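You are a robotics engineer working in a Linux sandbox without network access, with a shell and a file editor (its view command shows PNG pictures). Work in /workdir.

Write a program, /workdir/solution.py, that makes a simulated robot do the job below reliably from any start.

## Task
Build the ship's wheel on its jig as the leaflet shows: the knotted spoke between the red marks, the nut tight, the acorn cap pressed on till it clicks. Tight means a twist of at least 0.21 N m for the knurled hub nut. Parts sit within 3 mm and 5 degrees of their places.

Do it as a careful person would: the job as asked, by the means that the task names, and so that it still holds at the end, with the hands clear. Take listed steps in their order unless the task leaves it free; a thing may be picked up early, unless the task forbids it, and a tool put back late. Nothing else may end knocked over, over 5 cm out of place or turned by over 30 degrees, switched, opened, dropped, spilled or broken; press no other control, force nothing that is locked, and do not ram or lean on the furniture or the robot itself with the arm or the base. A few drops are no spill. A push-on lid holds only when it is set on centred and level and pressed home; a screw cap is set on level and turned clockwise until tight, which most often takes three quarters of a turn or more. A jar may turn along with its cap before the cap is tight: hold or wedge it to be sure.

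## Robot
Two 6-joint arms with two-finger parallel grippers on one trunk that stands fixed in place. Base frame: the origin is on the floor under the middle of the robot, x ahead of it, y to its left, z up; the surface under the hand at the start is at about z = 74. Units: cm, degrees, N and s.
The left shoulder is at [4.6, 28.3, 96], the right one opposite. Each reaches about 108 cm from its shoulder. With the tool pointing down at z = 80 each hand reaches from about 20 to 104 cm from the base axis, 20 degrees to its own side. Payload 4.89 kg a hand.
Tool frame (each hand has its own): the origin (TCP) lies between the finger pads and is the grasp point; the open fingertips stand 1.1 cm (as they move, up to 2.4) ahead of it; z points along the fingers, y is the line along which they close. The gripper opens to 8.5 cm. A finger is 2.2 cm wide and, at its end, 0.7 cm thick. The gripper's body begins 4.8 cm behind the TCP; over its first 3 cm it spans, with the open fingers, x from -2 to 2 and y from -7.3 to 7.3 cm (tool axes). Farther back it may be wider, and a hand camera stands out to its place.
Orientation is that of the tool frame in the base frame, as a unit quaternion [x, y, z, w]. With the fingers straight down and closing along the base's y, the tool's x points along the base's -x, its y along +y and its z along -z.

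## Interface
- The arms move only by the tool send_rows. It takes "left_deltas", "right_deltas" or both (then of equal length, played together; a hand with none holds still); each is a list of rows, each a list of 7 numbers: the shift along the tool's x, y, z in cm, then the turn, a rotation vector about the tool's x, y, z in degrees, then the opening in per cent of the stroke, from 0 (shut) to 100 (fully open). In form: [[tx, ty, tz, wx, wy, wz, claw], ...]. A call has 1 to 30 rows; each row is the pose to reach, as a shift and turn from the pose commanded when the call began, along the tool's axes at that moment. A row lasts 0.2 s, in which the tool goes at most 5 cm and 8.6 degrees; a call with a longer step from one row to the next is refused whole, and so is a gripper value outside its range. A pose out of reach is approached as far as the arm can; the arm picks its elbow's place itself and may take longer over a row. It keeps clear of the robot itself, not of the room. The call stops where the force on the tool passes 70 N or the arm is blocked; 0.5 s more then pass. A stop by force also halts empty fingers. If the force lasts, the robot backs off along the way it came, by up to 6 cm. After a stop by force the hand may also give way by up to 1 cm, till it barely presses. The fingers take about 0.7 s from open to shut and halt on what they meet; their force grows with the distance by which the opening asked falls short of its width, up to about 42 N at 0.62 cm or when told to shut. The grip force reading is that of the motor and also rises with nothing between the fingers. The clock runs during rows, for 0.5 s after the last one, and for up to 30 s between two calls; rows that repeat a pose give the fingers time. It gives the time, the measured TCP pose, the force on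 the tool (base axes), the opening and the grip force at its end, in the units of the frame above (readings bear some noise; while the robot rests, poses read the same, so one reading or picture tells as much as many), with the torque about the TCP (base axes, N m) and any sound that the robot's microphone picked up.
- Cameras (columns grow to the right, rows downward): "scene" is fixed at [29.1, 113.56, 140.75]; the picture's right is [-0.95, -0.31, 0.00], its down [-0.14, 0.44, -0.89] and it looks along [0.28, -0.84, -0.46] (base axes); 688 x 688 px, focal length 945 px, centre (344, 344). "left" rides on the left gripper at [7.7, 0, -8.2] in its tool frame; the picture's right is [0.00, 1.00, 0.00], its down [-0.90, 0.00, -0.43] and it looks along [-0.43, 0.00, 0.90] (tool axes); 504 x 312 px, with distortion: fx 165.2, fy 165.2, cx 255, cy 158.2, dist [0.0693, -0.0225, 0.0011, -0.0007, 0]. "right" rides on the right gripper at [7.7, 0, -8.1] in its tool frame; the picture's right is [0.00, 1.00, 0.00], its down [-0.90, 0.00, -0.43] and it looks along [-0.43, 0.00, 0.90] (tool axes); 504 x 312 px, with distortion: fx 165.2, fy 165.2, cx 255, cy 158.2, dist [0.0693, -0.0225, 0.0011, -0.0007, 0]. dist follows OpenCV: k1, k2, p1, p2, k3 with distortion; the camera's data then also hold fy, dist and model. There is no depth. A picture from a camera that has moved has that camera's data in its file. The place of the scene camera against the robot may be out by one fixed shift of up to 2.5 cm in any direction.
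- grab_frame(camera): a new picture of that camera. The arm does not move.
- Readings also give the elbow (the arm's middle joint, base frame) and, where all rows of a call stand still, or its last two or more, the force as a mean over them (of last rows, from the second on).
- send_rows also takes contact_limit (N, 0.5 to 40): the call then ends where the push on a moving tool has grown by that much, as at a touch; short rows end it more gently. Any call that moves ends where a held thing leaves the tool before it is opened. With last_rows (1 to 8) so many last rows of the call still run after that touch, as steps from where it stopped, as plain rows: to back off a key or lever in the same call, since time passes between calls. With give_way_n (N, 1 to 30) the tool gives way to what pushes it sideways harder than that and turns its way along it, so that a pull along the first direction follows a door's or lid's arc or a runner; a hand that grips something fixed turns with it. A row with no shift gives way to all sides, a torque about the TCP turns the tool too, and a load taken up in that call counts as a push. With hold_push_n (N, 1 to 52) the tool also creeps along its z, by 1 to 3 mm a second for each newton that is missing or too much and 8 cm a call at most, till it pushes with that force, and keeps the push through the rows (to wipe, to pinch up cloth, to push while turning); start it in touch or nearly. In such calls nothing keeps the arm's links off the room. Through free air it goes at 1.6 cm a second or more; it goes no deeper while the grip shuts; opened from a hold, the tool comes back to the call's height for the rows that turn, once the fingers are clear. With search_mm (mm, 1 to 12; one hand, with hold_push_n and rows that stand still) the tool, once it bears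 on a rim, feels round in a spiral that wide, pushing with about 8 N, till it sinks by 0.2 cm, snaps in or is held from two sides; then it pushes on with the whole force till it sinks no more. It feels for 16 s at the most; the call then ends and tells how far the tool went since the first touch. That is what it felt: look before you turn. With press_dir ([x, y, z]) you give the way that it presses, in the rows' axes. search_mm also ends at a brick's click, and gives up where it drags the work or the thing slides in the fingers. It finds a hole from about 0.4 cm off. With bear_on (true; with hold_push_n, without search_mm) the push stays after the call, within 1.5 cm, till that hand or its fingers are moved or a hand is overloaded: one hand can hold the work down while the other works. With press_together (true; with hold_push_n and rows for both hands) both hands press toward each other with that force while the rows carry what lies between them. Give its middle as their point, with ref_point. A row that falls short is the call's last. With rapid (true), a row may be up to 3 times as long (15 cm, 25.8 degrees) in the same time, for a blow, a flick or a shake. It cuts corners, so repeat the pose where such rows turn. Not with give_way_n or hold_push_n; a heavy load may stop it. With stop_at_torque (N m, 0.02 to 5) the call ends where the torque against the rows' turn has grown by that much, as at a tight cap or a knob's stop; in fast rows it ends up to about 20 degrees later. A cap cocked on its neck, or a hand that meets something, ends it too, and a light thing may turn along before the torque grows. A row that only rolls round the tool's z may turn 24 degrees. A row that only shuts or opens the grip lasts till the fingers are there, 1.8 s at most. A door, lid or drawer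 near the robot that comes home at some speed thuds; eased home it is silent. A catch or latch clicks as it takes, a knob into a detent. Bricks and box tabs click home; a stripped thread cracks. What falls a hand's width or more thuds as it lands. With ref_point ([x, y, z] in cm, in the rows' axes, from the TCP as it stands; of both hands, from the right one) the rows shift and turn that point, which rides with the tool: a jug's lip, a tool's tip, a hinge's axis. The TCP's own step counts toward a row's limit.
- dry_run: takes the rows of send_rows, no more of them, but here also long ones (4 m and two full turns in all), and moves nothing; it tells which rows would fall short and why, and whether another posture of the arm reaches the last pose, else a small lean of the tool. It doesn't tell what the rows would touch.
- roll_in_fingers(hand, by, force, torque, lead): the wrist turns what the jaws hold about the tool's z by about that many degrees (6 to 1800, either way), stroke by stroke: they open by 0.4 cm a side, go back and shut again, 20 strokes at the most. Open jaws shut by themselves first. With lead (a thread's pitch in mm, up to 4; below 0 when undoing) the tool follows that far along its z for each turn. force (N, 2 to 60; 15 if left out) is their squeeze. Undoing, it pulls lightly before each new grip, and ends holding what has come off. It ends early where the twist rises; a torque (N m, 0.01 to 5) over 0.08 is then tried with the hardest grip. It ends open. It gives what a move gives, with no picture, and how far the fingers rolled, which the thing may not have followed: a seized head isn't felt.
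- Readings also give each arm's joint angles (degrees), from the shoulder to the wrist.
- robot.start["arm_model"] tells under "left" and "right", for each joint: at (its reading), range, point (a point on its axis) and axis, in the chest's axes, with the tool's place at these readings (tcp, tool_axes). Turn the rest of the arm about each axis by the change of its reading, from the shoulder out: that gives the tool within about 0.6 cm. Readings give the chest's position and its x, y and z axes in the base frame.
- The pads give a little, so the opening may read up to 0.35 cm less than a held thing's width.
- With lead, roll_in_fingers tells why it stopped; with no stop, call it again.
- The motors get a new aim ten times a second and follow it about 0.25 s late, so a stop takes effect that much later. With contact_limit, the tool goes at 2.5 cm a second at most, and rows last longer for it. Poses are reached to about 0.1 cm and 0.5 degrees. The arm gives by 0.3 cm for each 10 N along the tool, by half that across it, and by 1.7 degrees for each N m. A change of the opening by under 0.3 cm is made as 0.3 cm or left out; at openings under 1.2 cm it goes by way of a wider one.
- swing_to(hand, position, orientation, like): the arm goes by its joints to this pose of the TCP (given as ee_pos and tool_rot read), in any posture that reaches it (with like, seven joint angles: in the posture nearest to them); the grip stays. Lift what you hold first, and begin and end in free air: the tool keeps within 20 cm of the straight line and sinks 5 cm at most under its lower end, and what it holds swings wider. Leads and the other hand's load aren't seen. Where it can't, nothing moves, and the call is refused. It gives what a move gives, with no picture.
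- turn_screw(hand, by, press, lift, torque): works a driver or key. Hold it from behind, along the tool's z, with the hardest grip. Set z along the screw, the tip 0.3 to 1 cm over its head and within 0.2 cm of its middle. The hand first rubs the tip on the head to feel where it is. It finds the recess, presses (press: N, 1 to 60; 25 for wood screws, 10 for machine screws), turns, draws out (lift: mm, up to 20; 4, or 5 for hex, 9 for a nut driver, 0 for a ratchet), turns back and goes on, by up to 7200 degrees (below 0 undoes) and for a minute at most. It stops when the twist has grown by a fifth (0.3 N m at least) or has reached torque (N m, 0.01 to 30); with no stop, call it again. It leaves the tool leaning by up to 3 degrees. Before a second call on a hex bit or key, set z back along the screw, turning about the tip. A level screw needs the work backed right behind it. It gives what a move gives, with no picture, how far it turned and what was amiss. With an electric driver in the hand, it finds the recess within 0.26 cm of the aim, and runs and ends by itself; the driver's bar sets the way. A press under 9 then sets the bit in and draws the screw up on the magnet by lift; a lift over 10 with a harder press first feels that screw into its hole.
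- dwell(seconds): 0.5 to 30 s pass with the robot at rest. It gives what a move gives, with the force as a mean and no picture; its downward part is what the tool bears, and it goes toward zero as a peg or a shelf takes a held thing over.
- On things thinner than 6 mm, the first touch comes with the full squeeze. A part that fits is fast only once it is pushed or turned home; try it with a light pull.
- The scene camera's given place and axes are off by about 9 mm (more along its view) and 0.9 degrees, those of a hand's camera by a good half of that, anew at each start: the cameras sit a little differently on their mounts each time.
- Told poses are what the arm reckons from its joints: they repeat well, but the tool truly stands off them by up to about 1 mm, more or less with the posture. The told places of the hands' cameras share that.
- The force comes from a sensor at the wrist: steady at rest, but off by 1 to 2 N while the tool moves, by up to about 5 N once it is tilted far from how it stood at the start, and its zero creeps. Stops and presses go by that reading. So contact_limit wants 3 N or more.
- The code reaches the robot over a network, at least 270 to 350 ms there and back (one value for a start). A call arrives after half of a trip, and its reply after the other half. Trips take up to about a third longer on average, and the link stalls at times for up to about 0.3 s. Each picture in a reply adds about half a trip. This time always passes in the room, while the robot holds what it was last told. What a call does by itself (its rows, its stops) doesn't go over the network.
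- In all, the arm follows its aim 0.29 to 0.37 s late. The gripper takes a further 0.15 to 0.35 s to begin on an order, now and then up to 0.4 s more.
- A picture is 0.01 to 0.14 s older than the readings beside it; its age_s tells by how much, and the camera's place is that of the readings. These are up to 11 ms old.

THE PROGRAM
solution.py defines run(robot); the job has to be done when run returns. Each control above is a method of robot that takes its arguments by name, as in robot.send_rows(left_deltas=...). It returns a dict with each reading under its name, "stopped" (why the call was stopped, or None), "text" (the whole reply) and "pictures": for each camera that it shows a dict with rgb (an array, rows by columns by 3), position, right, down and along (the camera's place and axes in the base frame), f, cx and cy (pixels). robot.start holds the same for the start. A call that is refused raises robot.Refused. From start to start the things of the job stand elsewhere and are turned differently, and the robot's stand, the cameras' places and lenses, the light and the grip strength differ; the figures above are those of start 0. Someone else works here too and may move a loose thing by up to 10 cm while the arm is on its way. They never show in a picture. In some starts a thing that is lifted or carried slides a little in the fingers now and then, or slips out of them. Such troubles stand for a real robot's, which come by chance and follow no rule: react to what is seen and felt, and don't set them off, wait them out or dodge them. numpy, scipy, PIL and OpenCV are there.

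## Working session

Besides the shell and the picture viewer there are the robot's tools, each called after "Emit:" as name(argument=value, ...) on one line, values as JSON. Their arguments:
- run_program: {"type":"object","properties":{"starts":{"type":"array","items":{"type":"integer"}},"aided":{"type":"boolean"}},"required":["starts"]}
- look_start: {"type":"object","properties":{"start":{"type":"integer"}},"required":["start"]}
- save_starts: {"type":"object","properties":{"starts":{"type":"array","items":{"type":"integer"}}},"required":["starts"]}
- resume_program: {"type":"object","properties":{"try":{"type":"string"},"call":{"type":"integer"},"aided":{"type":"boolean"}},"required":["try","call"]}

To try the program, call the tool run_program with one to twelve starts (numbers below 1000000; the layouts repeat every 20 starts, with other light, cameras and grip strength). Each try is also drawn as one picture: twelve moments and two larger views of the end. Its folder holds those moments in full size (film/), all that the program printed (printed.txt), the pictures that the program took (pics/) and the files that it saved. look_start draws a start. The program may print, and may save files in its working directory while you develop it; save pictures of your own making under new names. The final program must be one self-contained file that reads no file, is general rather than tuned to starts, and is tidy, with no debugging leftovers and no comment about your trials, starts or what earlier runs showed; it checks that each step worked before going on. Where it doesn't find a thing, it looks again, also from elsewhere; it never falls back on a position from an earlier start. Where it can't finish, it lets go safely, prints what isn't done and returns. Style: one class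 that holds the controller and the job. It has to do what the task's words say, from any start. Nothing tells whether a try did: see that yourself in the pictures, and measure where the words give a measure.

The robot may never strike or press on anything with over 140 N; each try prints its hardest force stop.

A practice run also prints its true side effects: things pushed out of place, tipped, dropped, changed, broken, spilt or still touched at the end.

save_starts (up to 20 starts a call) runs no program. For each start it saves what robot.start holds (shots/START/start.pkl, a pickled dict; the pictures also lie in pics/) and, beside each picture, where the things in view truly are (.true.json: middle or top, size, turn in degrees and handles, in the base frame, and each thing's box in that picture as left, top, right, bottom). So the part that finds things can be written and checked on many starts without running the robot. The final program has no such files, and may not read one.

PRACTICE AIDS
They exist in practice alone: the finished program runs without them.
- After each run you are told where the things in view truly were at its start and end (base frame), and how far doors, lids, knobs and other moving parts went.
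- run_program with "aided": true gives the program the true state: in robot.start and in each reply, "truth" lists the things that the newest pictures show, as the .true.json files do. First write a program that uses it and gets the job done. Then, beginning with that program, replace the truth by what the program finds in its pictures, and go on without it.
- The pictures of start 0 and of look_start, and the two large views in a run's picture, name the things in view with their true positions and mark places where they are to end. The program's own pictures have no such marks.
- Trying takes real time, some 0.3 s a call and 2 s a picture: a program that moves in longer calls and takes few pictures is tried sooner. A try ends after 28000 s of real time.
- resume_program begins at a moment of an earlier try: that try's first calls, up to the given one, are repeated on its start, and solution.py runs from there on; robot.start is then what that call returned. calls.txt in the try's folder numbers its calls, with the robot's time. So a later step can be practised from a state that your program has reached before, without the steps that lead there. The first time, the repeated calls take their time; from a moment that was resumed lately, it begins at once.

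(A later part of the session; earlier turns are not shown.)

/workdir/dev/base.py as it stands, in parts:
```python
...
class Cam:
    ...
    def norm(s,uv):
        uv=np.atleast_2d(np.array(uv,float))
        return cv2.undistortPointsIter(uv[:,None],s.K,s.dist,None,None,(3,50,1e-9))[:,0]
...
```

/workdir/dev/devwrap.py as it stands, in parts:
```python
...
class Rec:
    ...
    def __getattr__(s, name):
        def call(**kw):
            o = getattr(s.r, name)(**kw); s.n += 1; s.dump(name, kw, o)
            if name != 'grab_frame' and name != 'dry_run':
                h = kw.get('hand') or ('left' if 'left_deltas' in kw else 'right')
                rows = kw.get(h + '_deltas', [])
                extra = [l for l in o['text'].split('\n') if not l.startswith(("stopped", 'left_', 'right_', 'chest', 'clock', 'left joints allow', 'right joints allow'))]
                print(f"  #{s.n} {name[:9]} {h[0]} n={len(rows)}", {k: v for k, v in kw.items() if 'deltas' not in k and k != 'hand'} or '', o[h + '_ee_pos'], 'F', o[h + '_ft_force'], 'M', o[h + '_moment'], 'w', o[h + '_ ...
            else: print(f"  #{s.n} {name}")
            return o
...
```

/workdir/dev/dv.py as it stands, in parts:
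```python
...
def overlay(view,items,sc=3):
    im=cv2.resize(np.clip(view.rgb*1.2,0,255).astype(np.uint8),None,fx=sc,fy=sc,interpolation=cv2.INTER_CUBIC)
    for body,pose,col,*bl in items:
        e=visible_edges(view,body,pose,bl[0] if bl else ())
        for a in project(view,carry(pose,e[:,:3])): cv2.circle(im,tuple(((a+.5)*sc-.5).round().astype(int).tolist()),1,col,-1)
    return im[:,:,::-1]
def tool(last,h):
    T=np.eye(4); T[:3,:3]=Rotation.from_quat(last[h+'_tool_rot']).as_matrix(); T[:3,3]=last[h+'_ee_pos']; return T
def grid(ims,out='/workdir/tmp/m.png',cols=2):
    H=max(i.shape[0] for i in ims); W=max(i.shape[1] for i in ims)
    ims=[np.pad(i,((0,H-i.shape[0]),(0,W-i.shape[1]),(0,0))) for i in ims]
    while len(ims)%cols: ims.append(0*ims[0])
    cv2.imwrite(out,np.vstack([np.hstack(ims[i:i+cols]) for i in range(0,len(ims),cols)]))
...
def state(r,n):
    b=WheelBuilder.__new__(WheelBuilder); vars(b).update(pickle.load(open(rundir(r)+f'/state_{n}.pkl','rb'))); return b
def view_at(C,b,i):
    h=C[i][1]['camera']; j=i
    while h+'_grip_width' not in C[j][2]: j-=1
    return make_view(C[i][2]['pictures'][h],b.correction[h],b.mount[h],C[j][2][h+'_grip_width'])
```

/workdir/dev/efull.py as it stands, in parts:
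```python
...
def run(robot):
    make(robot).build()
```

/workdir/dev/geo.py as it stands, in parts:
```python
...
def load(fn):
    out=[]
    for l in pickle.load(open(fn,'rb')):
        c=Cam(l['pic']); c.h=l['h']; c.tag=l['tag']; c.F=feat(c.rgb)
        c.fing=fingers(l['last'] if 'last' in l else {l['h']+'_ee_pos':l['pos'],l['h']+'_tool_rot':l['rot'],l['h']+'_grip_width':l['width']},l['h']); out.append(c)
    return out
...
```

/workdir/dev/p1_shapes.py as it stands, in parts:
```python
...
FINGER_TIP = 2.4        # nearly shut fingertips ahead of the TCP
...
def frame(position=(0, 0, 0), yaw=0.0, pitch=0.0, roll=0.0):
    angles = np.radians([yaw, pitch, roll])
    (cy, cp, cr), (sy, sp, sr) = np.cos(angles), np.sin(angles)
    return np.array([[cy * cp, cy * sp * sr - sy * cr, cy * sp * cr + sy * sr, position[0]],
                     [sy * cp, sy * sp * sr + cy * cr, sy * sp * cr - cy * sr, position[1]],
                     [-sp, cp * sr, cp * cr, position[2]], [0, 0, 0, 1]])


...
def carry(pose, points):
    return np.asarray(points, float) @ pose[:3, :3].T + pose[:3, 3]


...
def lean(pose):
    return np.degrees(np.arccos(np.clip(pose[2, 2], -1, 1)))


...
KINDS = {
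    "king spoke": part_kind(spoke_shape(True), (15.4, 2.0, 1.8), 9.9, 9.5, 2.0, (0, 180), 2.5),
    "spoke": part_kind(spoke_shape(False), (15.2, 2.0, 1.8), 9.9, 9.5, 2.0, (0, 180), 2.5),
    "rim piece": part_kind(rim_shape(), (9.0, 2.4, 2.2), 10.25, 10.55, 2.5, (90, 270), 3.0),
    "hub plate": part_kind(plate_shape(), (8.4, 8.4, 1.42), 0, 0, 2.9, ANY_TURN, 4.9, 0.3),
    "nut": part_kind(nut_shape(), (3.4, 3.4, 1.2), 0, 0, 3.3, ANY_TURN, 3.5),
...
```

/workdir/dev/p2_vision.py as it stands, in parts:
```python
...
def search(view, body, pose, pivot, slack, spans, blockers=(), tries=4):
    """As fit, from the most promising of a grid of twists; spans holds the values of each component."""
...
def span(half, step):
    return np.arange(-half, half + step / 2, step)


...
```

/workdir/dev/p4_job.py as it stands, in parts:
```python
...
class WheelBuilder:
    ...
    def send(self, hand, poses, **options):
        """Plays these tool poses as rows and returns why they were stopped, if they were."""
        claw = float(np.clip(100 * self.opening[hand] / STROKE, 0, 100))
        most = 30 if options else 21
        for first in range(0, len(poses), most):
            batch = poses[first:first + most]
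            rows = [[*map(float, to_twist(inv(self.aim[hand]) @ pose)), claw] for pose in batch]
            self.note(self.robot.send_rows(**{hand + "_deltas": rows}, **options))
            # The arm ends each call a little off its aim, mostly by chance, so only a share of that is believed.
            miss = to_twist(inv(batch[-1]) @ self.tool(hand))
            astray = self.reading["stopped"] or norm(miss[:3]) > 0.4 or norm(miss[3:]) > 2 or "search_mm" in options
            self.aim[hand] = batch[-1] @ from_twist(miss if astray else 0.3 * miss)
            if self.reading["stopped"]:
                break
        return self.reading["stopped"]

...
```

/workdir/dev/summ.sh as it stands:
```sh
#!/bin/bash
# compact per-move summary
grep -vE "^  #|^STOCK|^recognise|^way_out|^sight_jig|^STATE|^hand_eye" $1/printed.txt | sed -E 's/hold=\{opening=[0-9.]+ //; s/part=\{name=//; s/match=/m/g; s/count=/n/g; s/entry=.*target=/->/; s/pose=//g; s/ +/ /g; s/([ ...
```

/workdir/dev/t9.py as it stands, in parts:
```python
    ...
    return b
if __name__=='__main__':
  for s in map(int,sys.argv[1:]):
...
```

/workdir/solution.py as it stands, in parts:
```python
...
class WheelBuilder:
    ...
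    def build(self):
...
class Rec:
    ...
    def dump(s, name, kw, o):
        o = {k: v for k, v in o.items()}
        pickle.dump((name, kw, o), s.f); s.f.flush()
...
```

```bash
cd /workdir/dev; cat >> dv.py <<'E'
def rundir(r):
    if isinstance(r,int): return sorted(glob.glob(f'/workdir/runs/{r:03d}_*'))[0]
    return r if r.startswith('/') else glob.glob(f'/workdir/runs/{r}')[0]
def calls(r,upto=None):
    f=open(rundir(r)+'/calls.pkl','rb'); out=[]
    try:
        while upto is None or len(out)<=upto: out.append(pickle.load(f))
    except (EOFError,pickle.UnpicklingError): pass
    return out
def crop(v,label='',box=(60,280,110,400),sc=2,items=()):
    im=overlay(v,items,sc).copy()[box[0]*sc:box[1]*sc,box[2]*sc:box[3]*sc].copy()
    cv2.putText(im,str(label),(5,20),0,0.7,(0,255,0),2); return im
E
rm -f ../tmp/m.png; python3 - <<'E'
from dv import *
R='015_start1002'; C=calls(R,300); b=state(R,247)
grid([crop(view_at(C,b,n),n) for n in (241,257,259,265,273,276)],cols=3)
for n in (250,257,259,265,273,276,280):
    print(n,[(t['centre'],t['yaw'],t['tilt']) for t in C[n][2].get('truth',[]) if 'rim' in t['name'] and t['centre'][0]<66 and t['centre'][1]<5 and t['centre'][2]>77])
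E
```

```text
250 []
257 [([61.0, 0.9, 80.2], -157.0, 2)]
259 [([61.3, 0.1, 80.7], -157.0, 4)]
265 [([61.3, 0.3, 80.7], -155.0, 7)]
273 [([61.1, 0.3, 81.0], -157.0, 2)]
276 [([61.3, 2.6, 78.5], 127.0, 0), ([59.1, -12.8, 79.4], -131.0, 5)]
280 [([61.3, 2.6, 78.5], 127.0, 0), ([59.2, -12.9, 78.7], -128.0, 18)]
```

View /workdir/tmp/m.png

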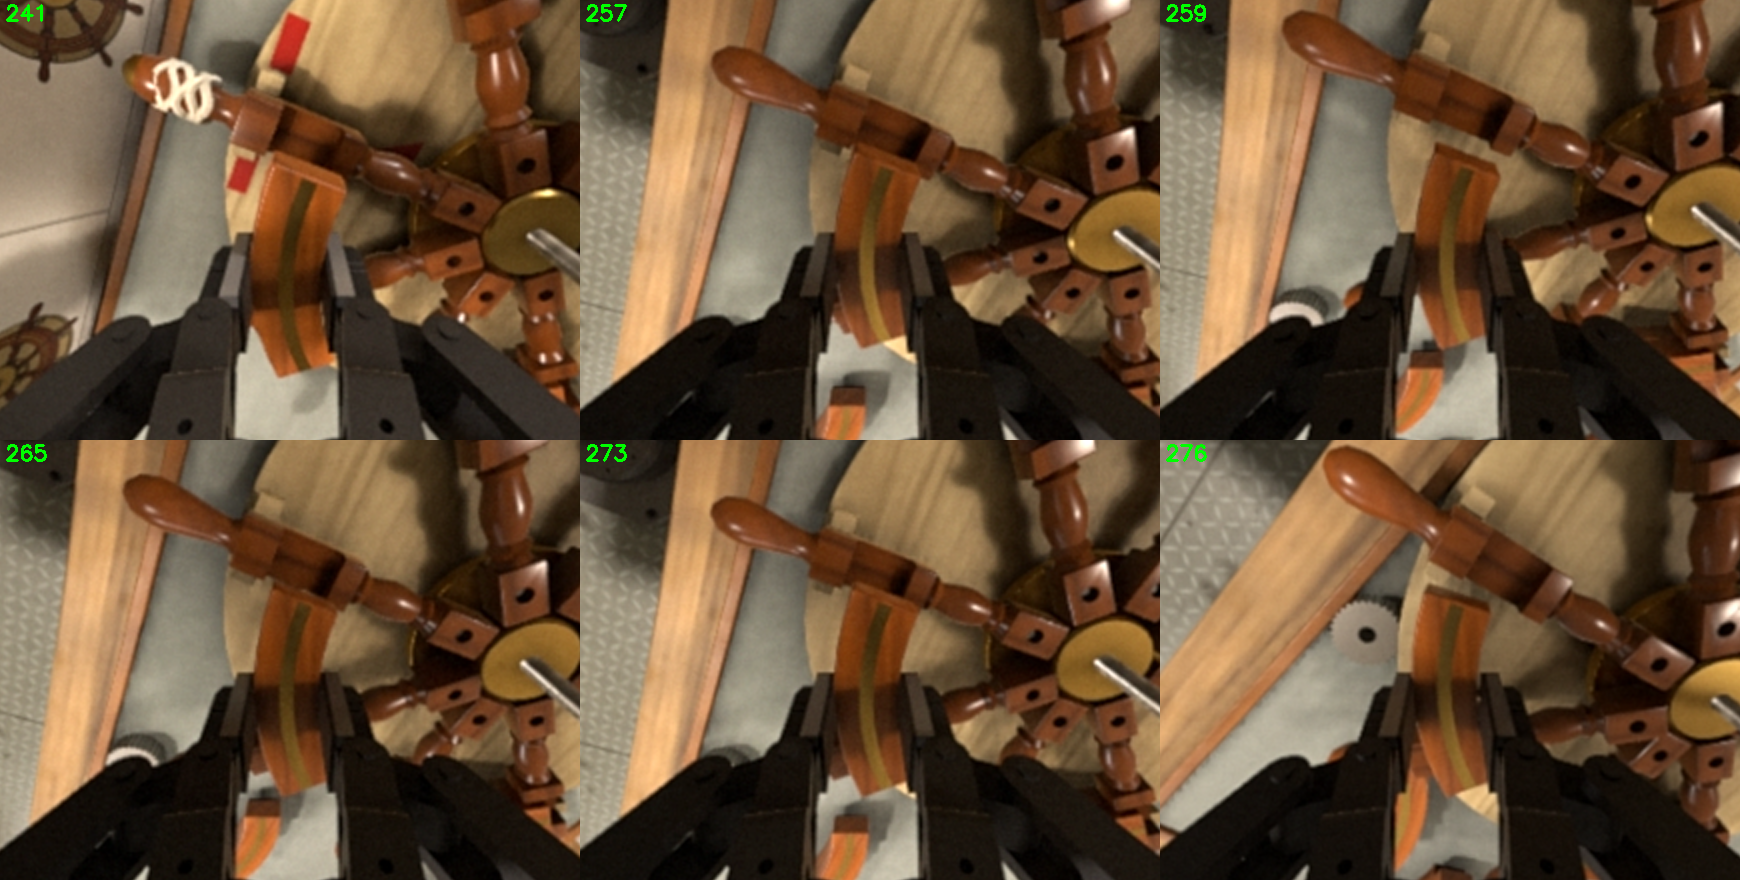

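```bash
cd /workdir; dev/summ.sh runs/015_start1001 700 | tail -4 | cut -c1-900; f=runs/015_start1001/printed.txt; n=$(grep -n "entry=(6, cap" $f | head -1 | cut -d: -f1); sed -n "$((n)),$((n+32))p" $f | sed -E "s/'press_dir[^}]*//; s/ q7 [^ ]*//; s/ +/ /g; s/send_rows //" | cut -c1-250; grep -n "left the\|leaves\|slip\|thud\|heard" runs/015*/printed.txt | cut -c1-330 | head
```

```text
{cost=1.46 hand=left turn=300 tilt=0 roll=0} spin=30 ->[70.56 -10.12 79.18 y30.1 l0.0] hub plate [58.67 5.70 75.14 y-0.0 l0.1] m0.72 n144}} | pick:True 18s | held:{[70.42 -10.21 84.17 y29.8 l0.4] m0.55 n106} | line_up:[70.67 -10.06 81.95 y-29.8 l0.2] 9s | lower:True 22s |  sits 0.50 0.51 0.08 0.05 0.10 | sits(hub plate):True | seat:True 39s | MOVE True real 1409 | 
{cost=1.28 hand=right turn=30 tilt=0 roll=0} spin=0 ->[70.56 -10.12 80.58 y0.1 l0.0] nut [57.58 -26.21 75.17 y-0.0 l0.1] m0.75 n83}} | pick:True 19s | held:{[70.62 -10.12 83.96 y-0.0 l0.8] m0.95 n65} | line_up:[70.48 -10.13 83.26 y30.2 l0.7] 9s | lower:True 16s |  sits 0.62 0.68 0.02 -0.24 -0.21 | sits(nut):True | seat:True 538s | MOVE True real 1966 | 
{cost=1.89 hand=left turn=300 tilt=0 roll=0} spin=30 ->[70.56 -10.12 82.13 y30.1 l0.0] cap [83.11 6.41 75.18 y-0.0 l0.0] m0.97 n39}} | pick:True 20s | held:{[70.52 -10.06 84.17 y29.8 l1.1] m0.68 n29} | line_up:[70.58 -10.09 84.94 y-29.8 l1.3] 11s | lower:True 12s |  sits 0.28 0.30 0.16 -0.21 -0.20 | sits(cap):False | seat:False 75s | MOVE False real 2068 | Stopped: no cap is to be seen. Not done: cap. | 

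plan() -> {cost=1.89 hand=left hold={opening=2.80 turn=300 tilt=0 roll=0} spin=30 entry=(6, cap, [0.00 0.00 5.55 y-0.0 l0.0]) target=[70.56 -10.12 82.13 y30.1 l0.0] part={name=cap pose=[83.11 6.41 75.18 y-0.0 l0.0] match=0.97 count=39}}
 #369 r n=14 [51.92, -41.95, 104.04] F [0.3, 0.9, 0.0] M [-0.18, 0.02, -0.02] w 4.82 0.1 t 1044.5 
 #370 l n=14 [83.11, 6.29, 81.46] F [0.3, -0.2, 0.6] M [0.03, 0.03, 0.0] w 2.84 0.1 t 1048.4 
 #371 grab_frame
 #372 l n=1 [83.08, 6.3, 80.41] F [0.3, -0.3, 0.3] M [0.03, 0.05, 0.01] w 2.84 0.0 t 1050.4 
 #373 l n=7 {'contact_limit': 8} [83.07, 6.33, 77.99] F [0.3, -0.3, 0.5] M [0.06, 0.03, 0.0] w 2.84 0.0 t 1052.9 
 #374 l n=1 [83.07, 6.32, 78.0] F [0.5, -0.2, 0.5] M [0.04, 0.03, 0.0] w 1.76 40.7 t 1054.7 
way_out() -> [0. 0. 0.]
 #375 l n=5 [83.06, 6.33, 80.99] F [0.2, -0.1, -0.4] M [0.02, 0.01, 0.01] w 1.76 40.7 t 1056.8 
pick(left) -> True 20s
 #376 l n=2 [83.07, 6.33, 87.08] F [0.6, -0.3, -0.7] M [0.04, 0.06, -0.02] w 1.76 40.6 t 1058.3 
 #377 l n=14 [70.55, -10.12, 86.94] F [0.4, -0.7, -0.1] M [0.09, 0.04, 0.01] w 1.76 40.7 t 1062.2 
 #378 grab_frame
sight_held() -> {pose=[70.52 -10.06 84.17 y29.8 l1.1] match=0.68 count=29}
sight_jig() -> {pose=[70.56 -10.13 76.62 y0.1 l0.1] match=0.57 count=1207}
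 #379 l n=1 [70.53, -10.11, 86.92] F [0.8, -0.2, 0.3] M [0.04, 0.11, 0.01] w 1.76 40.7 t 1064.6 
line_up(left) -> [70.58 -10.09 84.94 y-29.8 l1.3] 11s
 #380 l n=16 {'contact_limit': 9} [70.55, -10.1, 85.02] F [0.7, -0.6, 1.2] M [0.07, 0.08, 0.0] w 1.76 41.0 t 1069.1 stopped in row 16 (left hand): the force on the tool changed by as muc 
lower(left) -> True 12s
 #381 l n=1 [70.54, -10.1, 85.02] F [0.4, -0.2, 0.1] M [0.04, 0.05, 0.0] w 2.74 0.0 t 1070.8 
 #382 l n=4 [70.49, -10.01, 88.52] F [0.5, -0.3, -0.1] M [0.05, 0.05, -0.01] w 2.74 0.1 t 1072.7 
 #383 l n=1 [70.49, -10.01, 88.5] F [0.5, -0.4, -0.2] M [0.05, 0.06, -0.02] w 0.0 29.5 t 1074.6 
 #384 l n=1 [70.54, -10.11, 87.66] F [0.6, -0.3, 0.1] M [0.03, 0.06, 0.0] w 0.0 29.2 t 1075.9 
 #385 l n=10 {'contact_limit': 5} [70.59, -10.12, 86.69] F [0.5, -0.4, 1.2] M [0.07, 0.07, 0.02] w 0.0 30.7 t 1078.8 stopped in row 10 (left hand): the force on the tool changed by as muc 
 #386 l n=12 {'hold_push_n': 20} [70.63, -10.15, 86.65] F [-1.4, -0.6, 20.5] M [0.06, 0.11, 0.03] w 0.0 31.0 t 1082.4 
 #387 l n=12 {'hold_push_n': 35} [70.57, -10.2, 86.52] F [-4.9, 1.9, 34.9] M [0.16, 0.28, 0.03] w 0.0 30.9 t 1085.9 ['heard: snap']
 #388 l n=4 [70.54, -10.08, 88.61] F [0.5, -0.3, -0.5] M [0.04, 0.05, -0.01] w 0.0 29.8 t 1087.8 
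 #389 l n=1 [70.55, -10.08, 88.61] F [0.5, -0.1, -0.5] M [0.01, 0.05, -0.01] w 4.0 0.2 t 1089.7 
 #390 grab_frame
sight_jig() -> {pose=[70.58 -10.13 76.63 y0.1 l0.1] match=0.56 count=1387}
 sits 0.28448325395584106 0.3074954152107239 0.16597359206737294 -0.21088398134341446 -0.20803390234762276
sits(cap) -> False
seat(left) -> False 75s
runs/015_start1001/printed.txt:368:  #213 send_rows r n=5  [71.65, -43.54, 80.78] F [-0.1, 0.3, -0.5] M [-0.06, -0.03, -0.01] w 0.0 29.9 q7 77.0 t 509.1 stopped in row 5 (right hand): the held thing left the tool; the comma 
runs/015_start1001/printed.txt:683:  #387 send_rows l n=12 {'hold_push_n': 35} [70.57, -10.2, 86.52] F [-4.9, 1.9, 34.9] M [0.16, 0.28, 0.03] w 0.0 30.9 q7 -0.3 t 1085.9  ['heard: snap']
runs/015_start1014/printed.txt:793:  #463 send_rows r n=12 {'hold_push_n': 20} [85.56, -10.07, 86.56] F [-2.4, -0.5, 19.6] M [0.07, 0.13, 0.03] w 0.0 24.0 q7 12.7 t 1225.4  ['heard: snap']
```

```bash
cd /workdir/dev; cat > t10.py <<'E'
from dv import *
# true in-hand position of held wooden parts at each picture
for R in sys.argv[1:]:
    C=calls(R,520); print(R); prev=None
    for n,(name,kw,o) in enumerate(C):
        if name!='grab_frame': continue
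        h=kw['camera']; j=n
        while h+'_grip_width' not in C[j][2]: j-=1
        r=C[j][2]
        if r[h+'_finger_force']<15 or r[h+'_grip_width']<1: continue
        T=tool(r,h)
        ts=[t for t in o.get('truth',[]) if norm(np.subtract(t['centre'],T[:3,3]))<4]
        if not ts: continue
        t=min(ts,key=lambda t:norm(np.subtract(t['centre'],carry(T,(0,0,1.5)))))
        print(f"  {n} {t['name'][-5:]}",carry(inv(T),t['centre']).round(1),t['tilt'],end=';')
    print()
E
python3 t10.py 015_start1014 015_start1001 015_start1002
```

```text
015_start1014
  51 spoke [0.4 0.2 3.4] 8;  56 spoke [0.4 0.3 3.4] 8;  76 spoke [0.2 0.  2.4] 0;  78 spoke [0.3 0.1 2.5] 1;  96 spoke [-0.4 -0.1  1.8] 0;  98 spoke [-0.4 -0.   1.8] 1;  113 spoke [-0.3  0.1  1.6] 0;  119 spoke [-0.4 -0.   1.7] 8;  121 spoke [-0.4  0.   1.7] 0;  123 spoke [-0.4  0.   1.6] 0;  138 spoke [-0.4  0.   1.7] 0;  156 spoke [-0.5 -0.   1.8] 1;  170 spoke [-0.3 -0.   1.7] 1;  187 spoke [0.5 0.  2.1] 1;  201 spoke [-0.2 -0.   2.2] 10;  216 spoke [ 0.4 -0.   1.9] 1;  232 piece [-0.  -0.3  1.4] 0;  246 piece [-0.1  0.3  1.5] 0;  262 piece [-0.   0.2  1.5] 0;  278 piece [-0.1  0.3  1.5] 0;  293 piece [-0.2 -0.3  2.1] 1;  310 piece [-0.1  0.3  1.5] 0;  312 piece [-0.2  0.3  1.5] 2;  314 piece [-0.2  0.2  1.5] 1;  329 piece [ 0.  -0.3  1.5] 0;  345 piece [-0.1 -0.3  1.7] 0;  359 piece [-0.1  0.3  1.8] 1;
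015_start1001
  50 spoke [-0.4  0.   1.7] 2;  52 spoke [-0.4  0.1  1.7] 0;  82 spoke [-0.5 -0.   1.8] 0;  97 spoke [-0.3  0.   1.6] 0;  113 spoke [-0.5 -0.   1.6] 0;  128 spoke [-0.5 -0.   1.6] 1;  146 spoke [-0.5  0.1  1.5] 0;  162 spoke [-0.3 -0.   2. ] 0;  180 spoke [-0.4  0.   1.6] 1;  202 piece [ 0.1 -0.3  1.4] 1;  225 piece [ 0.  -0.1  1.5] 1;  239 piece [-0.5  0.3  1.4] 1;  241 piece [-0.5  0.4  1.3] 0;  247 piece [-0.4  0.3  1.4] 5;  249 piece [-0.4  0.4  1.4] 2;  265 piece [-0.  -0.3  1.4] 0;  281 piece [-0.  -0.2  1.4] 0;  295 piece [-0.   0.3  1.4] 0;  310 piece [ 0.1 -0.2  1.3] 1;  325 piece [-0.4  0.4  1.4] 2;  327 piece [-0.5  0.4  1.4] 4;  329 piece [-0.4  0.3  1.4] 1;
015_start1002
  50 spoke [-0.3 -0.   1.6] 0;  92 spoke [-0.5 -0.1  1.6] 0;  108 spoke [-0.6  0.   1.9] 0;  123 spoke [-0.6  0.   1.6] 0;  138 spoke [-0.4  0.1  1.6] 0;  152 spoke [-0.5 -0.1  1.6] 0;  167 spoke [-0.5 -0.1  1.7] 0;  185 spoke [-0.6  0.1  1.7] 0;  203 piece [ 0.3 -0.3  1.3] 1;  205 piece [ 0.3 -0.4  1.3] 2;  207 piece [ 0.3 -0.3  1.3] 0;  223 piece [-0.1  0.3  1.4] 1;  225 piece [-0.   0.3  1.4] 3;  227 piece [-0.   0.2  1.4] 1;  241 piece [-0.   0.3  1.4] 0;  257 piece [-0.1  0.3  2.7] 2;  259 piece [-0.1  0.2  2.7] 4;  265 piece [-0.1  0.3  2.6] 7;  267 piece [-0.1  0.3  2.7] 2;  273 piece [-0.2  0.2  2.7] 2;  276 piece [-0.2  0.3  2.7] 5;  329 piece [-0.1  0.2  1.3] 6;  331 piece [-0.2  0.3  1.2] 4;  372 piece [-0.   0.3  1.5] 0;  378 piece [-0.1  0.3  1.5] 0;  384 piece [-0.1  0.3  1.4] 2;  391 piece [-0.1  0.2  1.5] 0;  406 piece [0.  0.2 1.4] 0;  412 piece [-0.1  0.2  1.5] 0;  418 piece [0.  0.3 1.4] 1;  420 piece [-0.   0.3  1.4] 1;  427 piece [-0.   0.3  1.4] 1;  443 piece [-0.1  0.2  1.5] 0;  449 piece [-0.1  0.2  1.4] 1;  455 piece [-0.1  0.2  1.3] 1;  462 piece [0.  0.2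 1.4] 1;  477 piece [-0.2  0.2  2.6] 1;  479 piece [-0.1  0.3  2.6] 4;  485 piece [-0.1  0.2  2.6] 3;  491 piece [-0.1  0.3  2.7] 2;  498 piece [-0.2  0.2  2.6] 5;  513 piece [-0.2  0.2  1.5] 0;  519 piece [-0.1  0.2  1.5] 1;
```

```bash
cd /workdir/dev; cat > harvest.py <<'E'
"""Replays a run with its own solution.py and keeps the views that each measuring method got."""
import sys,pickle,os,glob,io,contextlib,copy
import numpy as np
class Done(BaseException): pass
def harvest(R,limit=600):
    d=glob.glob('/workdir/runs/'+R)[0]
    src=open(d+'/solution.py').read().split('# ================= DEV ONLY')[0]
    G={'__name__':'sol'}; exec(compile(src,'sol','exec'),G)
    f=open(d+'/calls.pkl','rb'); start=pickle.load(f)[2]
    class Robot:
        class Refused(Exception): pass
        n=0; last=None
        def __getattr__(s,name):
            def call(**kw):
                try: nm,k,o=pickle.load(f)
                except Exception: raise Done
                s.n+=1; s.last=o
                if nm!=name or s.n>limit: print('diverged' if nm!=name else 'limit',s.n,file=sys.stderr); raise Done
                return o
            return call
    r=Robot(); r.start=start; out=[]; W=G['WheelBuilder']
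    def slim(v):
        v=copy.copy(v); v.rgb=v.rgb.astype(np.float16); v.channels=None; return v
    def hook(m):
        g=getattr(W,m)
        def h(self,view,*a):
            rec=dict(run=R,what=m,n=r.n,view=slim(view),args=copy.deepcopy(a),truth=r.last.get('truth',[]),jig=self.jig.copy(),held=copy.deepcopy(self.held),built=copy.deepcopy(self.built),loose=copy.deepcopy(self.loose),open=[e[1] for e in self.open_seats])
            res=g(self,view,*a); rec['result']=copy.deepcopy(res); out.append(rec); return res
        setattr(W,m,h)
    for m in ('sight_held','sits','take_stock'): hook(m)
    try:
        with contextlib.redirect_stdout(io.StringIO()): W(r).build()
    except Done: pass
    os.makedirs('/workdir/data',exist_ok=True); pickle.dump(out,open(f'/workdir/data/{R}.pkl','wb')); print(R,len(out),r.n)
for R in sys.argv[1:]: harvest(R)
E
cat >> dv.py <<'E'
def dataset(what,pattern='*'):
    for f in sorted(glob.glob(f'/workdir/data/{pattern}.pkl')):
        for rec in pickle.load(open(f,'rb')):
            if rec['what']==what:
                v=rec['view']; v.rgb=rgb=v.rgb.astype(np.float32)
                v.channels=np.dstack([rgb.mean(2),1.6*(rgb[...,0]-rgb[...,1]),rgb[...,1]-rgb[...,2]]).astype(np.float32)
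                yield SimpleNamespace(**rec)
E
export OMP_NUM_THREADS=1; (time python3 harvest.py 015_start1014 015_start1013) 2>&1 | grep -v "^$\|user\|sys" & python3 harvest.py 015_start1001 015_start1002; wait; df -h /workdir | tail -1; du -sh ../runs ../data
```

```text
015_start1014 67 467
015_start1013 4 40
real	0m48.840s
015_start1001 72 433
015_start1002 107 601
/dev/vda        252G  2.4G   79G   3% /
649M	../runs
228M	../datalimit 601
```

```bash
cd /workdir/dev; cat > t11.py <<'E'
from dv import *
def truth_of(r):
    k=KINDS[r.held.name]; mid=carry(r.view.tool@r.held.pose,k.middle)
    ts=[t for t in r.truth if norm(np.subtract(t['centre'],mid))<2.5]
    return min(ts,key=lambda t:norm(np.subtract(t['centre'],mid))) if ts else None
if __name__=='__main__':
  last=None
  for r in dataset('sight_held'):
    k=KINDS[r.held.name]
    if k.is_round: continue
    t=truth_of(r)
    if t is None: continue
    T=r.view.tool; prior=T@r.held.pose
    loc=lambda P:(carry(P,k.middle)-t['centre'])@T[:3,:3]
    pivot=T@frame((0,0,FINGER_TIP-0.8))
    res=[]
    for z in (0,0.4,0.8,1.2,1.6):
        P=T@frame((0,0,z))@r.held.pose
        f=search(r.view,k.shape,P,pivot@frame((0,0,z)),(0.5,0.1,0.3,0.7,4,0.7),(span(0.9,0.15),[0],span(0.2,0.2),[0],span(12,3),[0]),tries=2)
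        res.append(f)
    best=max(res,key=lambda f:f.match)
    print(r.run[-4:],r.n,r.held.name[:3],'prior',loc(prior)[[0,2]],f'l{lean(prior):.0f}','old',loc(r.result.pose)[[0,2]],f'l{lean(r.result.pose):.0f} m{r.result.match:.2f}','new',loc(best.pose)[[0,2]],f'l{lean(best.pose):.0f} m{best.match:.2f}','true l',t['tilt'],[round(f.match,2) for f in res])
E
python3 t11.py | sed 's/  */ /g'
```

```text
1001 50 kin prior [-0.01 -0.05] l0 old [0.05 0.07] l3 m0.62 new [0.04 0.08] l2 m0.61 true l 2 [0.61, 0.58, 0.51, 0.39, 0.36]
1001 52 kin prior [0.01 0.08] l0 old [-0.01 0.11] l0 m0.62 new [-0.02 0.13] l0 m0.62 true l 0 [0.62, 0.62, 0.48, 0.47, 0.36]
1001 82 spo prior [ 0.13 -0.12] l0 old [0.01 0.02] l1 m0.54 new [-0.01 0.06] l0 m0.53 true l 0 [0.53, 0.53, 0.52, 0.44, 0.25]
1001 97 spo prior [0.02 0.07] l0 old [-0.13 0.11] l0 m0.65 new [-0.14 0.11] l0 m0.66 true l 0 [0.66, 0.64, 0.63, 0.62, 0.39]
1001 113 spo prior [0.2 0.07] l0 old [0.02 0.1 ] l0 m0.67 new [0. 0.15] l0 m0.70 true l 0 [0.67, 0.68, 0.69, 0.7, 0.42]
1001 128 spo prior [0.26 0.06] l0 old [0.09 0.08] l0 m0.64 new [0.09 0.08] l0 m0.63 true l 1 [0.63, 0.63, 0.48, 0.47, 0.35]
1001 146 spo prior [-0.08 0.05] l0 old [-0.1 0.09] l1 m0.76 new [-0.15 0.17] l0 m0.78 true l 0 [0.76, 0.75, 0.73, 0.78, 0.64]
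1001 162 spo prior [ 0.12 -0.07] l0 old [-0.04 0.09] l1 m0.66 new [-0.04 0.12] l1 m0.68 true l 0 [0.68, 0.68, 0.67, 0.67, 0.64]
1001 180 spo prior [0.23 0.02] l0 old [0.06 0.02] l0 m0.69 new [0.06 0.02] l0 m0.69 true l 1 [0.69, 0.69, 0.68, 0.56, 0.33]
1001 202 rim prior [-0.11 0.07] l1 old [-0.07 0.06] l1 m0.74 new [-0.07 0.06] l1 m0.75 true l 1 [0.75, 0.74, 0.73, 0.74, 0.68]
1001 225 rim prior [-0. 0.02] l0 old [0.03 0.09] l1 m0.58 new [0.02 0.1 ] l1 m0.59 true l 1 [0.59, 0.58, 0.57, 0.51, 0.5]
1001 239 rim prior [0.46 0.03] l0 old [0.48 0.1 ] l2 m0.53 new [-0.18 0.49] l1 m0.61 true l 1 [0.57, 0.55, 0.61, 0.6, 0.56]
1001 241 rim prior [0.45 0.14] l0 old [0.46 0.19] l1 m0.57 new [-0.26 0.66] l1 m0.64 true l 0 [0.56, 0.6, 0.57, 0.64, 0.54]
1001 247 rim prior [0.47 0.19] l0 old [0.42 0.18] l3 m0.63 new [ 0.31 -0.04] l8 m0.65 true l 5 [0.64, 0.65, 0.54, 0.54, 0.36]
1001 249 rim prior [0.43 0.17] l0 old [0.44 0.16] l0 m0.63 new [0.41 0.23] l0 m0.65 true l 2 [0.62, 0.65, 0.62, 0.59, 0.51]
1001 265 rim prior [0.08 0.04] l0 old [0.15 0.04] l0 m0.72 new [0.15 0.04] l0 m0.71 true l 0 [0.71, 0.71, 0.7, 0.7, 0.51]
1001 281 rim prior [0.04 0.01] l0 old [0.07 0.01] l0 m0.80 new [0.07 0.01] l0 m0.80 true l 0 [0.8, 0.79, 0.77, 0.76, 0.64]
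1001 295 rim prior [0. 0.07] l0 old [-0.07 0.14] l0 m0.84 new [-0.08 0.16] l0 m0.85 true l 0 [0.85, 0.85, 0.82, 0.79, 0.5]
1001 310 rim prior [-0.15 0.03] l0 old [-0.01 0.02] l1 m0.67 new [-0.15 0.1 ] l1 m0.66 true l 1 [0.66, 0.66, 0.65, 0.63, 0.56]
1001 325 rim prior [0.47 0.03] l0 old [ 0.48 -0.06] l2 m0.64 new [-0.07 0.42] l1 m0.70 true l 2 [0.64, 0.68, 0.65, 0.7, 0.62]
1001 327 rim prior [ 0.51 -0.04] l0 old [0.14 0.08] l3 m0.80 new [0.07 0.19] l2 m0.82 true l 4 [0.81, 0.65, 0.82, 0.58, 0.67]
1001 329 rim prior [0.07 0.08] l0 old [0.05 0.1 ] l0 m0.83 new [0.04 0.13] l0 m0.84 true l 1 [0.83, 0.84, 0.81, 0.8, 0.8]
1002 50 kin prior [-0. 0.03] l0 old [0.1 0.03] l1 m0.66 new [0.1 0.03] l1 m0.66 true l 0 [0.66, 0.65, 0.53, 0.43, 0.43]
1002 92 spo prior [-0.02 0.05] l0 old [-0.15 0.07] l0 m0.73 new [-0.16 0.08] l0 m0.73 true l 0 [0.73, 0.73, 0.73, 0.41, 0.43]
1002 108 spo prior [0.02 0.1 ] l0 old [-0.08 0.1 ] l1 m0.77 new [-0.08 0.1 ] l0 m0.77 true l 0 [0.77, 0.76, 0.75, 0.47, 0.36]
1002 123 spo prior [0.22 0. ] l1 old [0.08 0.05] l0 m0.72 new [0.08 0.06] l0 m0.71 true l 0 [0.71, 0.71, 0.71, 0.47, 0.44]
1002 138 spo prior [0.14 0.01] l0 old [0.05 0.03] l1 m0.71 new [0.05 0.03] l0 m0.71 true l 0 [0.71, 0.71, 0.68, 0.66, 0.53]
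1002 152 spo prior [0.14 0.03] l0 old [0.06 0.05] l1 m0.81 new [0.06 0.06] l1 m0.81 true l 0 [0.81, 0.81, 0.81, 0.54, 0.54]
1002 167 spo prior [-0.06 0.04] l0 old [-0.18 0.08] l0 m0.74 new [-0.18 0.08] l0 m0.73 true l 0 [0.73, 0.73, 0.73, 0.52, 0.35]
1002 185 spo prior [0.09 0.07] l0 old [0.01 0.12] l0 m0.73 new [0.01 0.12] l0 m0.73 true l 0 [0.73, 0.73, 0.73, 0.6, 0.42]
1002 203 rim prior [-0.29 0.11] l0 old [-0.39 0.33] l1 m0.63 new [-0.45 0.42] l0 m0.67 true l 1 [0.67, 0.66, 0.64, 0.65, 0.62]
1002 205 rim prior [-0.45 0.35] l0 old [0.03 0.11] l2 m0.66 new [0.04 0.1 ] l2 m0.66 true l 2 [0.64, 0.62, 0.66, 0.62, 0.58]
1002 207 rim prior [0.08 0.07] l0 old [0.09 0.06] l0 m0.59 new [0.07 0.1 ] l1 m0.63 true l 0 [0.59, 0.62, 0.63, 0.53, 0.59]
1002 223 rim prior [0.09 0.04] l0 old [ 0.33 -0.06] l2 m0.64 new [ 0.37 -0.1 ] l2 m0.64 true l 1 [0.64, 0.63, 0.61, 0.46, 0.28]
1002 225 rim prior [ 0.33 -0.04] l0 old [0.06 0.07] l2 m0.66 new [-0.01 0.17] l1 m0.61 true l 3 [0.61, 0.6, 0.56, 0.48, 0.47]
1002 227 rim prior [0.05 0.06] l0 old [0.07 0.04] l0 m0.66 new [0.07 0.05] l0 m0.68 true l 1 [0.68, 0.68, 0.67, 0.63, 0.53]
1002 241 rim prior [0.01 0.12] l0 old [0.08 0.08] l0 m0.75 new [0.07 0.09] l0 m0.74 true l 0 [0.72, 0.74, 0.72, 0.64, 0.43]
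1002 257 rim prior [-0.06 -1.24] l0 old [ 0.81 -0.88] l5 m0.47 new [-0.02 0.15] l0 m0.70 true l 2 [0.58, 0.66, 0.69, 0.69, 0.7]
1002 259 rim prior [ 0.83 -0.9 ] l0 old [ 0.72 -0.76] l1 m0.46 new [0.04 0.02] l4 m0.77 true l 4 [0.56, 0.77, 0.77, 0.76, 0.76]
1002 265 rim prior [ 0.76 -0.71] l1 old [ 0.63 -0.62] l4 m0.49 new [0.08 0.03] l8 m0.68 true l 7 [0.59, 0.57, 0.58, 0.68, 0.46]
1002 267 rim prior [ 0.6 -0.64] l1 old [ 0.48 -0.45] l1 m0.57 new [-0.04 0.12] l3 m0.79 true l 2 [0.64, 0.66, 0.7, 0.75, 0.79]
1002 273 rim prior [ 0.51 -0.43] l0 old [ 0.18 -0.24] l1 m0.68 new [0.02 0.1 ] l3 m0.77 true l 2 [0.75, 0.76, 0.76, 0.77, 0.76]
1002 276 rim prior [ 0.22 -0.22] l2 old [ 0.11 -0.06] l2 m0.73 new [0.05 0.04] l3 m0.70 true l 5 [0.7, 0.59, 0.61, 0.62, 0.49]
1002 329 rim prior [0.05 0.15] l5 old [0.09 0.15] l5 m0.50 new [0.05 0.2 ] l5 m0.52 true l 6 [0.52, 0.52, 0.5, 0.43, 0.36]
1002 331 rim prior [0.09 0.23] l5 old [-0. 0.15] l4 m0.72 new [-0.08 0.25] l4 m0.72 true l 4 [0.7, 0.71, 0.72, 0.72, 0.71]
1002 372 rim prior [ 0.01 -0.05] l0 old [ 0.15 -0.06] l0 m0.63 new [ 0.16 -0.07] l0 m0.63 true l 0 [0.63, 0.6, 0.61, 0.6, 0.46]
1002 378 rim prior [ 0.16 -0.06] l0 old [0.03 0. ] l1 m0.71 new [-0. 0.06] l1 m0.70 true l 0 [0.7, 0.69, 0.68, 0.68, 0.65]
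1002 384 rim prior [0.02 0.11] l1 old [0.04 0.11] l0 m0.67 new [0. 0.17] l1 m0.68 true l 2 [0.67, 0.64, 0.68, 0.66, 0.48]
1002 391 rim prior [0.08 0.02] l0 old [0.07 0. ] l0 m0.85 new [0.06 0.02] l0 m0.85 true l 0 [0.84, 0.85, 0.85, 0.83, 0.79]
1002 406 rim prior [-0.09 -0.02] l0 old [ 0.01 -0.01] l0 m0.64 new [-0.02 0.05] l1 m0.65 true l 0 [0.64, 0.65, 0.6, 0.58, 0.44]
1002 412 rim prior [0.11 0.01] l0 old [ 0.19 -0.02] l1 m0.61 new [0.12 0.09] l2 m0.65 true l 0 [0.63, 0.64, 0.65, 0.61, 0.44]
1002 418 rim prior [0.14 0.01] l0 old [0.03 0.05] l0 m0.67 new [-0. 0.11] l1 m0.70 true l 1 [0.67, 0.7, 0.67, 0.64, 0.55]
1002 420 rim prior [0.04 0.05] l0 old [0.08 0.05] l0 m0.64 new [0.04 0.12] l1 m0.64 true l 1 [0.64, 0.64, 0.64, 0.6, 0.51]
1002 427 rim prior [0.09 0.02] l0 old [0.06 0.03] l1 m0.80 new [0.06 0.03] l1 m0.80 true l 1 [0.8, 0.78, 0.78, 0.78, 0.77]
1002 443 rim prior [-0.03 -0.05] l0 old [ 0.11 -0.03] l1 m0.69 new [ 0.11 -0.02] l1 m0.69 true l 0 [0.69, 0.65, 0.63, 0.61, 0.43]
1002 449 rim prior [0.14 0.04] l0 old [0.09 0.03] l0 m0.65 new [0.07 0.09] l1 m0.65 true l 1 [0.63, 0.65, 0.61, 0.59, 0.45]
1002 455 rim prior [0.09 0.05] l0 old [0.11 0.04] l1 m0.62 new [-0.09 0.18] l1 m0.64 true l 1 [0.61, 0.63, 0.64, 0.58, 0.46]
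1002 462 rim prior [0.05 0. ] l0 old [-0.02 0.07] l1 m0.84 new [-0.03 0.08] l1 m0.86 true l 1 [0.86, 0.85, 0.83, 0.83, 0.82]
1002 477 rim prior [ 0.1 -1.18] l0 old [ 0.85 -0.87] l3 m0.48 new [0.09 0.06] l1 m0.70 true l 1 [0.5, 0.64, 0.66, 0.7, 0.68]
1002 479 rim prior [ 0.77 -0.83] l0 old [ 0.73 -0.76] l0 m0.48 new [-0.03 0.14] l5 m0.69 true l 4 [0.53, 0.58, 0.66, 0.67, 0.69]
1002 485 rim prior [ 0.75 -0.76] l0 old [ 0.65 -0.64] l1 m0.52 new [ 0.04 -0. ] l3 m0.69 true l 3 [0.61, 0.57, 0.69, 0.68, 0.67]
1002 491 rim prior [ 0.69 -0.73] l0 old [ 0.69 -0.73] l0 m0.57 new [ 0.05 -0.05] l3 m0.71 true l 2 [0.58, 0.68, 0.71, 0.66, 0.64]
1002 498 rim prior [ 0.75 -0.65] l0 old [ 0.39 -0.45] l1 m0.56 new [0.07 0.06] l5 m0.84 true l 5 [0.77, 0.84, 0.83, 0.83, 0.83]
1002 513 rim prior [ 0.03 -0.09] l0 old [ 0.2 -0.07] l1 m0.63 new [ 0.05 -0.01] l0 m0.64 true l 0 [0.64, 0.64, 0.61, 0.56, 0.45]
1002 519 rim prior [0.17 0.01] l0 old [0.03 0.05] l0 m0.69 new [0.13 0.05] l1 m0.66 true l 1 [0.66, 0.66, 0.65, 0.66, 0.48]
1002 525 rim prior [-0.02 0.05] l0 old [0.09 0.02] l2 m0.67 new [-0.05 0.09] l1 m0.68 true l 1 [0.67, 0.68, 0.66, 0.65, 0.53]
1002 527 rim prior [0.14 0.06] l0 old [0.03 0.08] l1 m0.66 new [-0.02 0.16] l0 m0.70 true l 1 [0.66, 0.69, 0.7, 0.63, 0.46]
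1002 529 rim prior [ 0.02 -0.01] l0 old [-0.01 0. ] l0 m0.72 new [-0.01 0.01] l0 m0.73 true l 1 [0.73, 0.72, 0.72, 0.71, 0.51]
1002 536 rim prior [0. 0.05] l0 old [0.03 0.08] l1 m0.84 new [0.02 0.1 ] l1 m0.83 true l 1 [0.82, 0.83, 0.82, 0.82, 0.82]
1002 551 rim prior [ 0.1 -0.05] l0 old [ 0.21 -0.03] l1 m0.65 new [0.19 0.01] l1 m0.66 true l 1 [0.66, 0.66, 0.64, 0.62, 0.43]
1002 557 rim prior [ 0.13 -0.05] l0 old [ 0.17 -0.04] l2 m0.64 new [ 0.16 -0.04] l2 m0.64 true l 0 [0.64, 0.64, 0.62, 0.6, 0.45]
1002 559 rim prior [0.13 0.04] l0 old [0.14 0.05] l1 m0.65 new [0.14 0.05] l1 m0.65 true l 1 [0.65, 0.65, 0.61, 0.64, 0.6]
1002 565 rim prior [0.13 0.04] l0 old [-0.01 0.06] l0 m0.72 new [-0.04 0.1 ] l1 m0.73 true l 1 [0.71, 0.73, 0.71, 0.7, 0.4]
1002 567 rim prior [0.08 0.07] l0 old [0.11 0.07] l1 m0.73 new [0.12 0.06] l0 m0.73 true l 1 [0.73, 0.72, 0.71, 0.65, 0.47]
1002 574 rim prior [0.05 0.09] l0 old [0.03 0.1 ] l0 m0.80 new [0.02 0.11] l0 m0.83 true l 0 [0.8, 0.83, 0.81, 0.81, 0.8]
1002 589 rim prior [-0.01 -0.06] l0 old [ 0.07 -0.04] l1 m0.62 new [ 0.04 -0.18] l5 m0.65 true l 1 [0.65, 0.61, 0.59, 0.58, 0.47]
1002 595 rim prior [ 0.06 -0. ] l0 old [ 0.04 -0.01] l0 m0.70 new [ 0.05 -0.02] l0 m0.71 true l 1 [0.71, 0.69, 0.67, 0.66, 0.55]
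1014 51 kin prior [0.16 0.05] l0 old [0.08 0.13] l1 m0.21 new [0.01 0.28] l2 m0.27 true l 8 [0.27, 0.23, 0.17, 0.15, 0.2]
1014 56 kin prior [ 0.11 -0.01] l0 old [ 0.09 -0.04] l0 m0.23 new [ 0.12 -0.11] l1 m0.24 true l 8 [0.24, 0.2, 0.2, 0.18, 0.24]
1014 76 kin prior [0.33 0.21] l1 old [0.03 0.16] l1 m0.52 new [0.03 0.15] l2 m0.52 true l 0 [0.52, 0.51, 0.38, 0.26, 0.25]
1014 78 kin prior [0.02 0.1 ] l0 old [0. 0.1] l1 m0.55 new [-0.11 0.31] l1 m0.58 true l 1 [0.55, 0.53, 0.58, 0.34, 0.24]
1014 96 spo prior [-0.02 0.02] l0 old [-0.14 0.12] l0 m0.59 new [-0.14 0.12] l0 m0.59 true l 0 [0.59, 0.58, 0.58, 0.36, 0.34]
1014 98 spo prior [-0.15 0.1 ] l0 old [-0.14 0.1 ] l0 m0.57 new [-0.14 0.1 ] l0 m0.57 true l 1 [0.57, 0.56, 0.55, 0.34, 0.31]
1014 113 spo prior [0.23 0.01] l0 old [0.11 0.02] l0 m0.81 new [0.11 0.02] l0 m0.81 true l 0 [0.81, 0.81, 0.8, 0.67, 0.3]
1014 119 spo prior [ 0.19 -0.03] l0 old [ 0.14 -0.02] l8 m0.72 new [ 0.14 -0.01] l8 m0.74 true l 8 [0.71, 0.74, 0.46, 0.72, 0.31]
1014 121 spo prior [0.15 0.01] l0 old [0.16 0.02] l0 m0.73 new [0.16 0.02] l0 m0.73 true l 0 [0.73, 0.72, 0.43, 0.45, 0.3]
1014 123 spo prior [0.15 0.02] l0 old [0.16 0.02] l0 m0.73 new [0.16 0.02] l0 m0.73 true l 0 [0.73, 0.72, 0.45, 0.44, 0.4]
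1014 138 spo prior [ 0.17 -0.04] l0 old [ 0.12 -0.02] l0 m0.75 new [ 0.12 -0.01] l0 m0.76 true l 0 [0.75, 0.76, 0.73, 0.74, 0.35]
1014 156 spo prior [0.05 0.01] l0 old [-0.04 0.06] l1 m0.53 new [-0.05 0.07] l1 m0.52 true l 1 [0.52, 0.52, 0.49, 0.4, 0.38]
1014 170 spo prior [0.06 0. ] l0 old [-0.02 0.07] l0 m0.83 new [-0.02 0.07] l0 m0.83 true l 1 [0.83, 0.83, 0.82, 0.5, 0.42]
1014 187 spo prior [0.03 0.08] l0 old [0.02 0.16] l0 m0.61 new [-0. 0.19] l0 m0.62 true l 1 [0.62, 0.61, 0.59, 0.56, 0.53]
1014 201 spo prior [-0.01 0.05] l0 old [-0.13 0.06] l0 m0.56 new [-0.13 0.07] l0 m0.57 true l 10 [0.57, 0.52, 0.53, 0.29, 0.31]
1014 216 spo prior [0.07 0.02] l0 old [-0.06 0.07] l0 m0.53 new [-0.08 0.1 ] l0 m0.54 true l 1 [0.52, 0.54, 0.51, 0.41, 0.27]
1014 232 rim prior [0.06 0.01] l0 old [0.01 0.07] l1 m0.49 new [-0.03 0.16] l1 m0.50 true l 0 [0.49, 0.49, 0.5, 0.48, 0.29]
1014 246 rim prior [ 0.13 -0.04] l0 old [-0.01 0.07] l1 m0.50 new [-0.06 0.14] l1 m0.56 true l 0 [0.53, 0.56, 0.54, 0.48, 0.48]
1014 262 rim prior [ 0.05 -0.01] l0 old [0.13 0.01] l1 m0.62 new [-0.06 0.09] l0 m0.62 true l 0 [0.62, 0.62, 0.62, 0.61, 0.5]
1014 278 rim prior [0.18 0.11] l0 old [0.06 0.09] l1 m0.62 new [0.06 0.08] l0 m0.62 true l 0 [0.62, 0.51, 0.46, 0.4, 0.19]
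1014 293 rim prior [0.3 0.02] l0 old [0.15 0.01] l0 m0.61 new [-0.07 0.26] l1 m0.62 true l 1 [0.61, 0.62, 0.35, 0.41, 0.35]
1014 310 rim prior [0.08 0. ] l0 old [0.13 0.08] l2 m0.48 new [-0.25 0.35] l2 m0.50 true l 0 [0.45, 0.43, 0.47, 0.5, 0.42]
1014 312 rim prior [0.16 0.12] l0 old [-0.09 0.2 ] l2 m0.55 new [-0.13 0.27] l1 m0.56 true l 2 [0.51, 0.56, 0.53, 0.45, 0.39]
1014 314 rim prior [-0.14 0.21] l0 old [-0.17 0.23] l0 m0.54 new [-0.17 0.23] l0 m0.55 true l 1 [0.55, 0.54, 0.53, 0.53, 0.39]
1014 329 rim prior [ 0.05 -0.04] l0 old [ 0.07 -0. ] l0 m0.74 new [0.05 0.02] l0 m0.75 true l 0 [0.74, 0.75, 0.73, 0.73, 0.36]
1014 345 rim prior [0.03 0.04] l0 old [0.01 0.03] l1 m0.64 new [-0.06 0.13] l1 m0.65 true l 0 [0.63, 0.65, 0.64, 0.6, 0.59]
1014 359 rim prior [0.13 0.02] l0 old [0. 0.01] l0 m0.73 new [-0.03 0.05] l0 m0.73 true l 1 [0.73, 0.73, 0.68, 0.64, 0.26]
```

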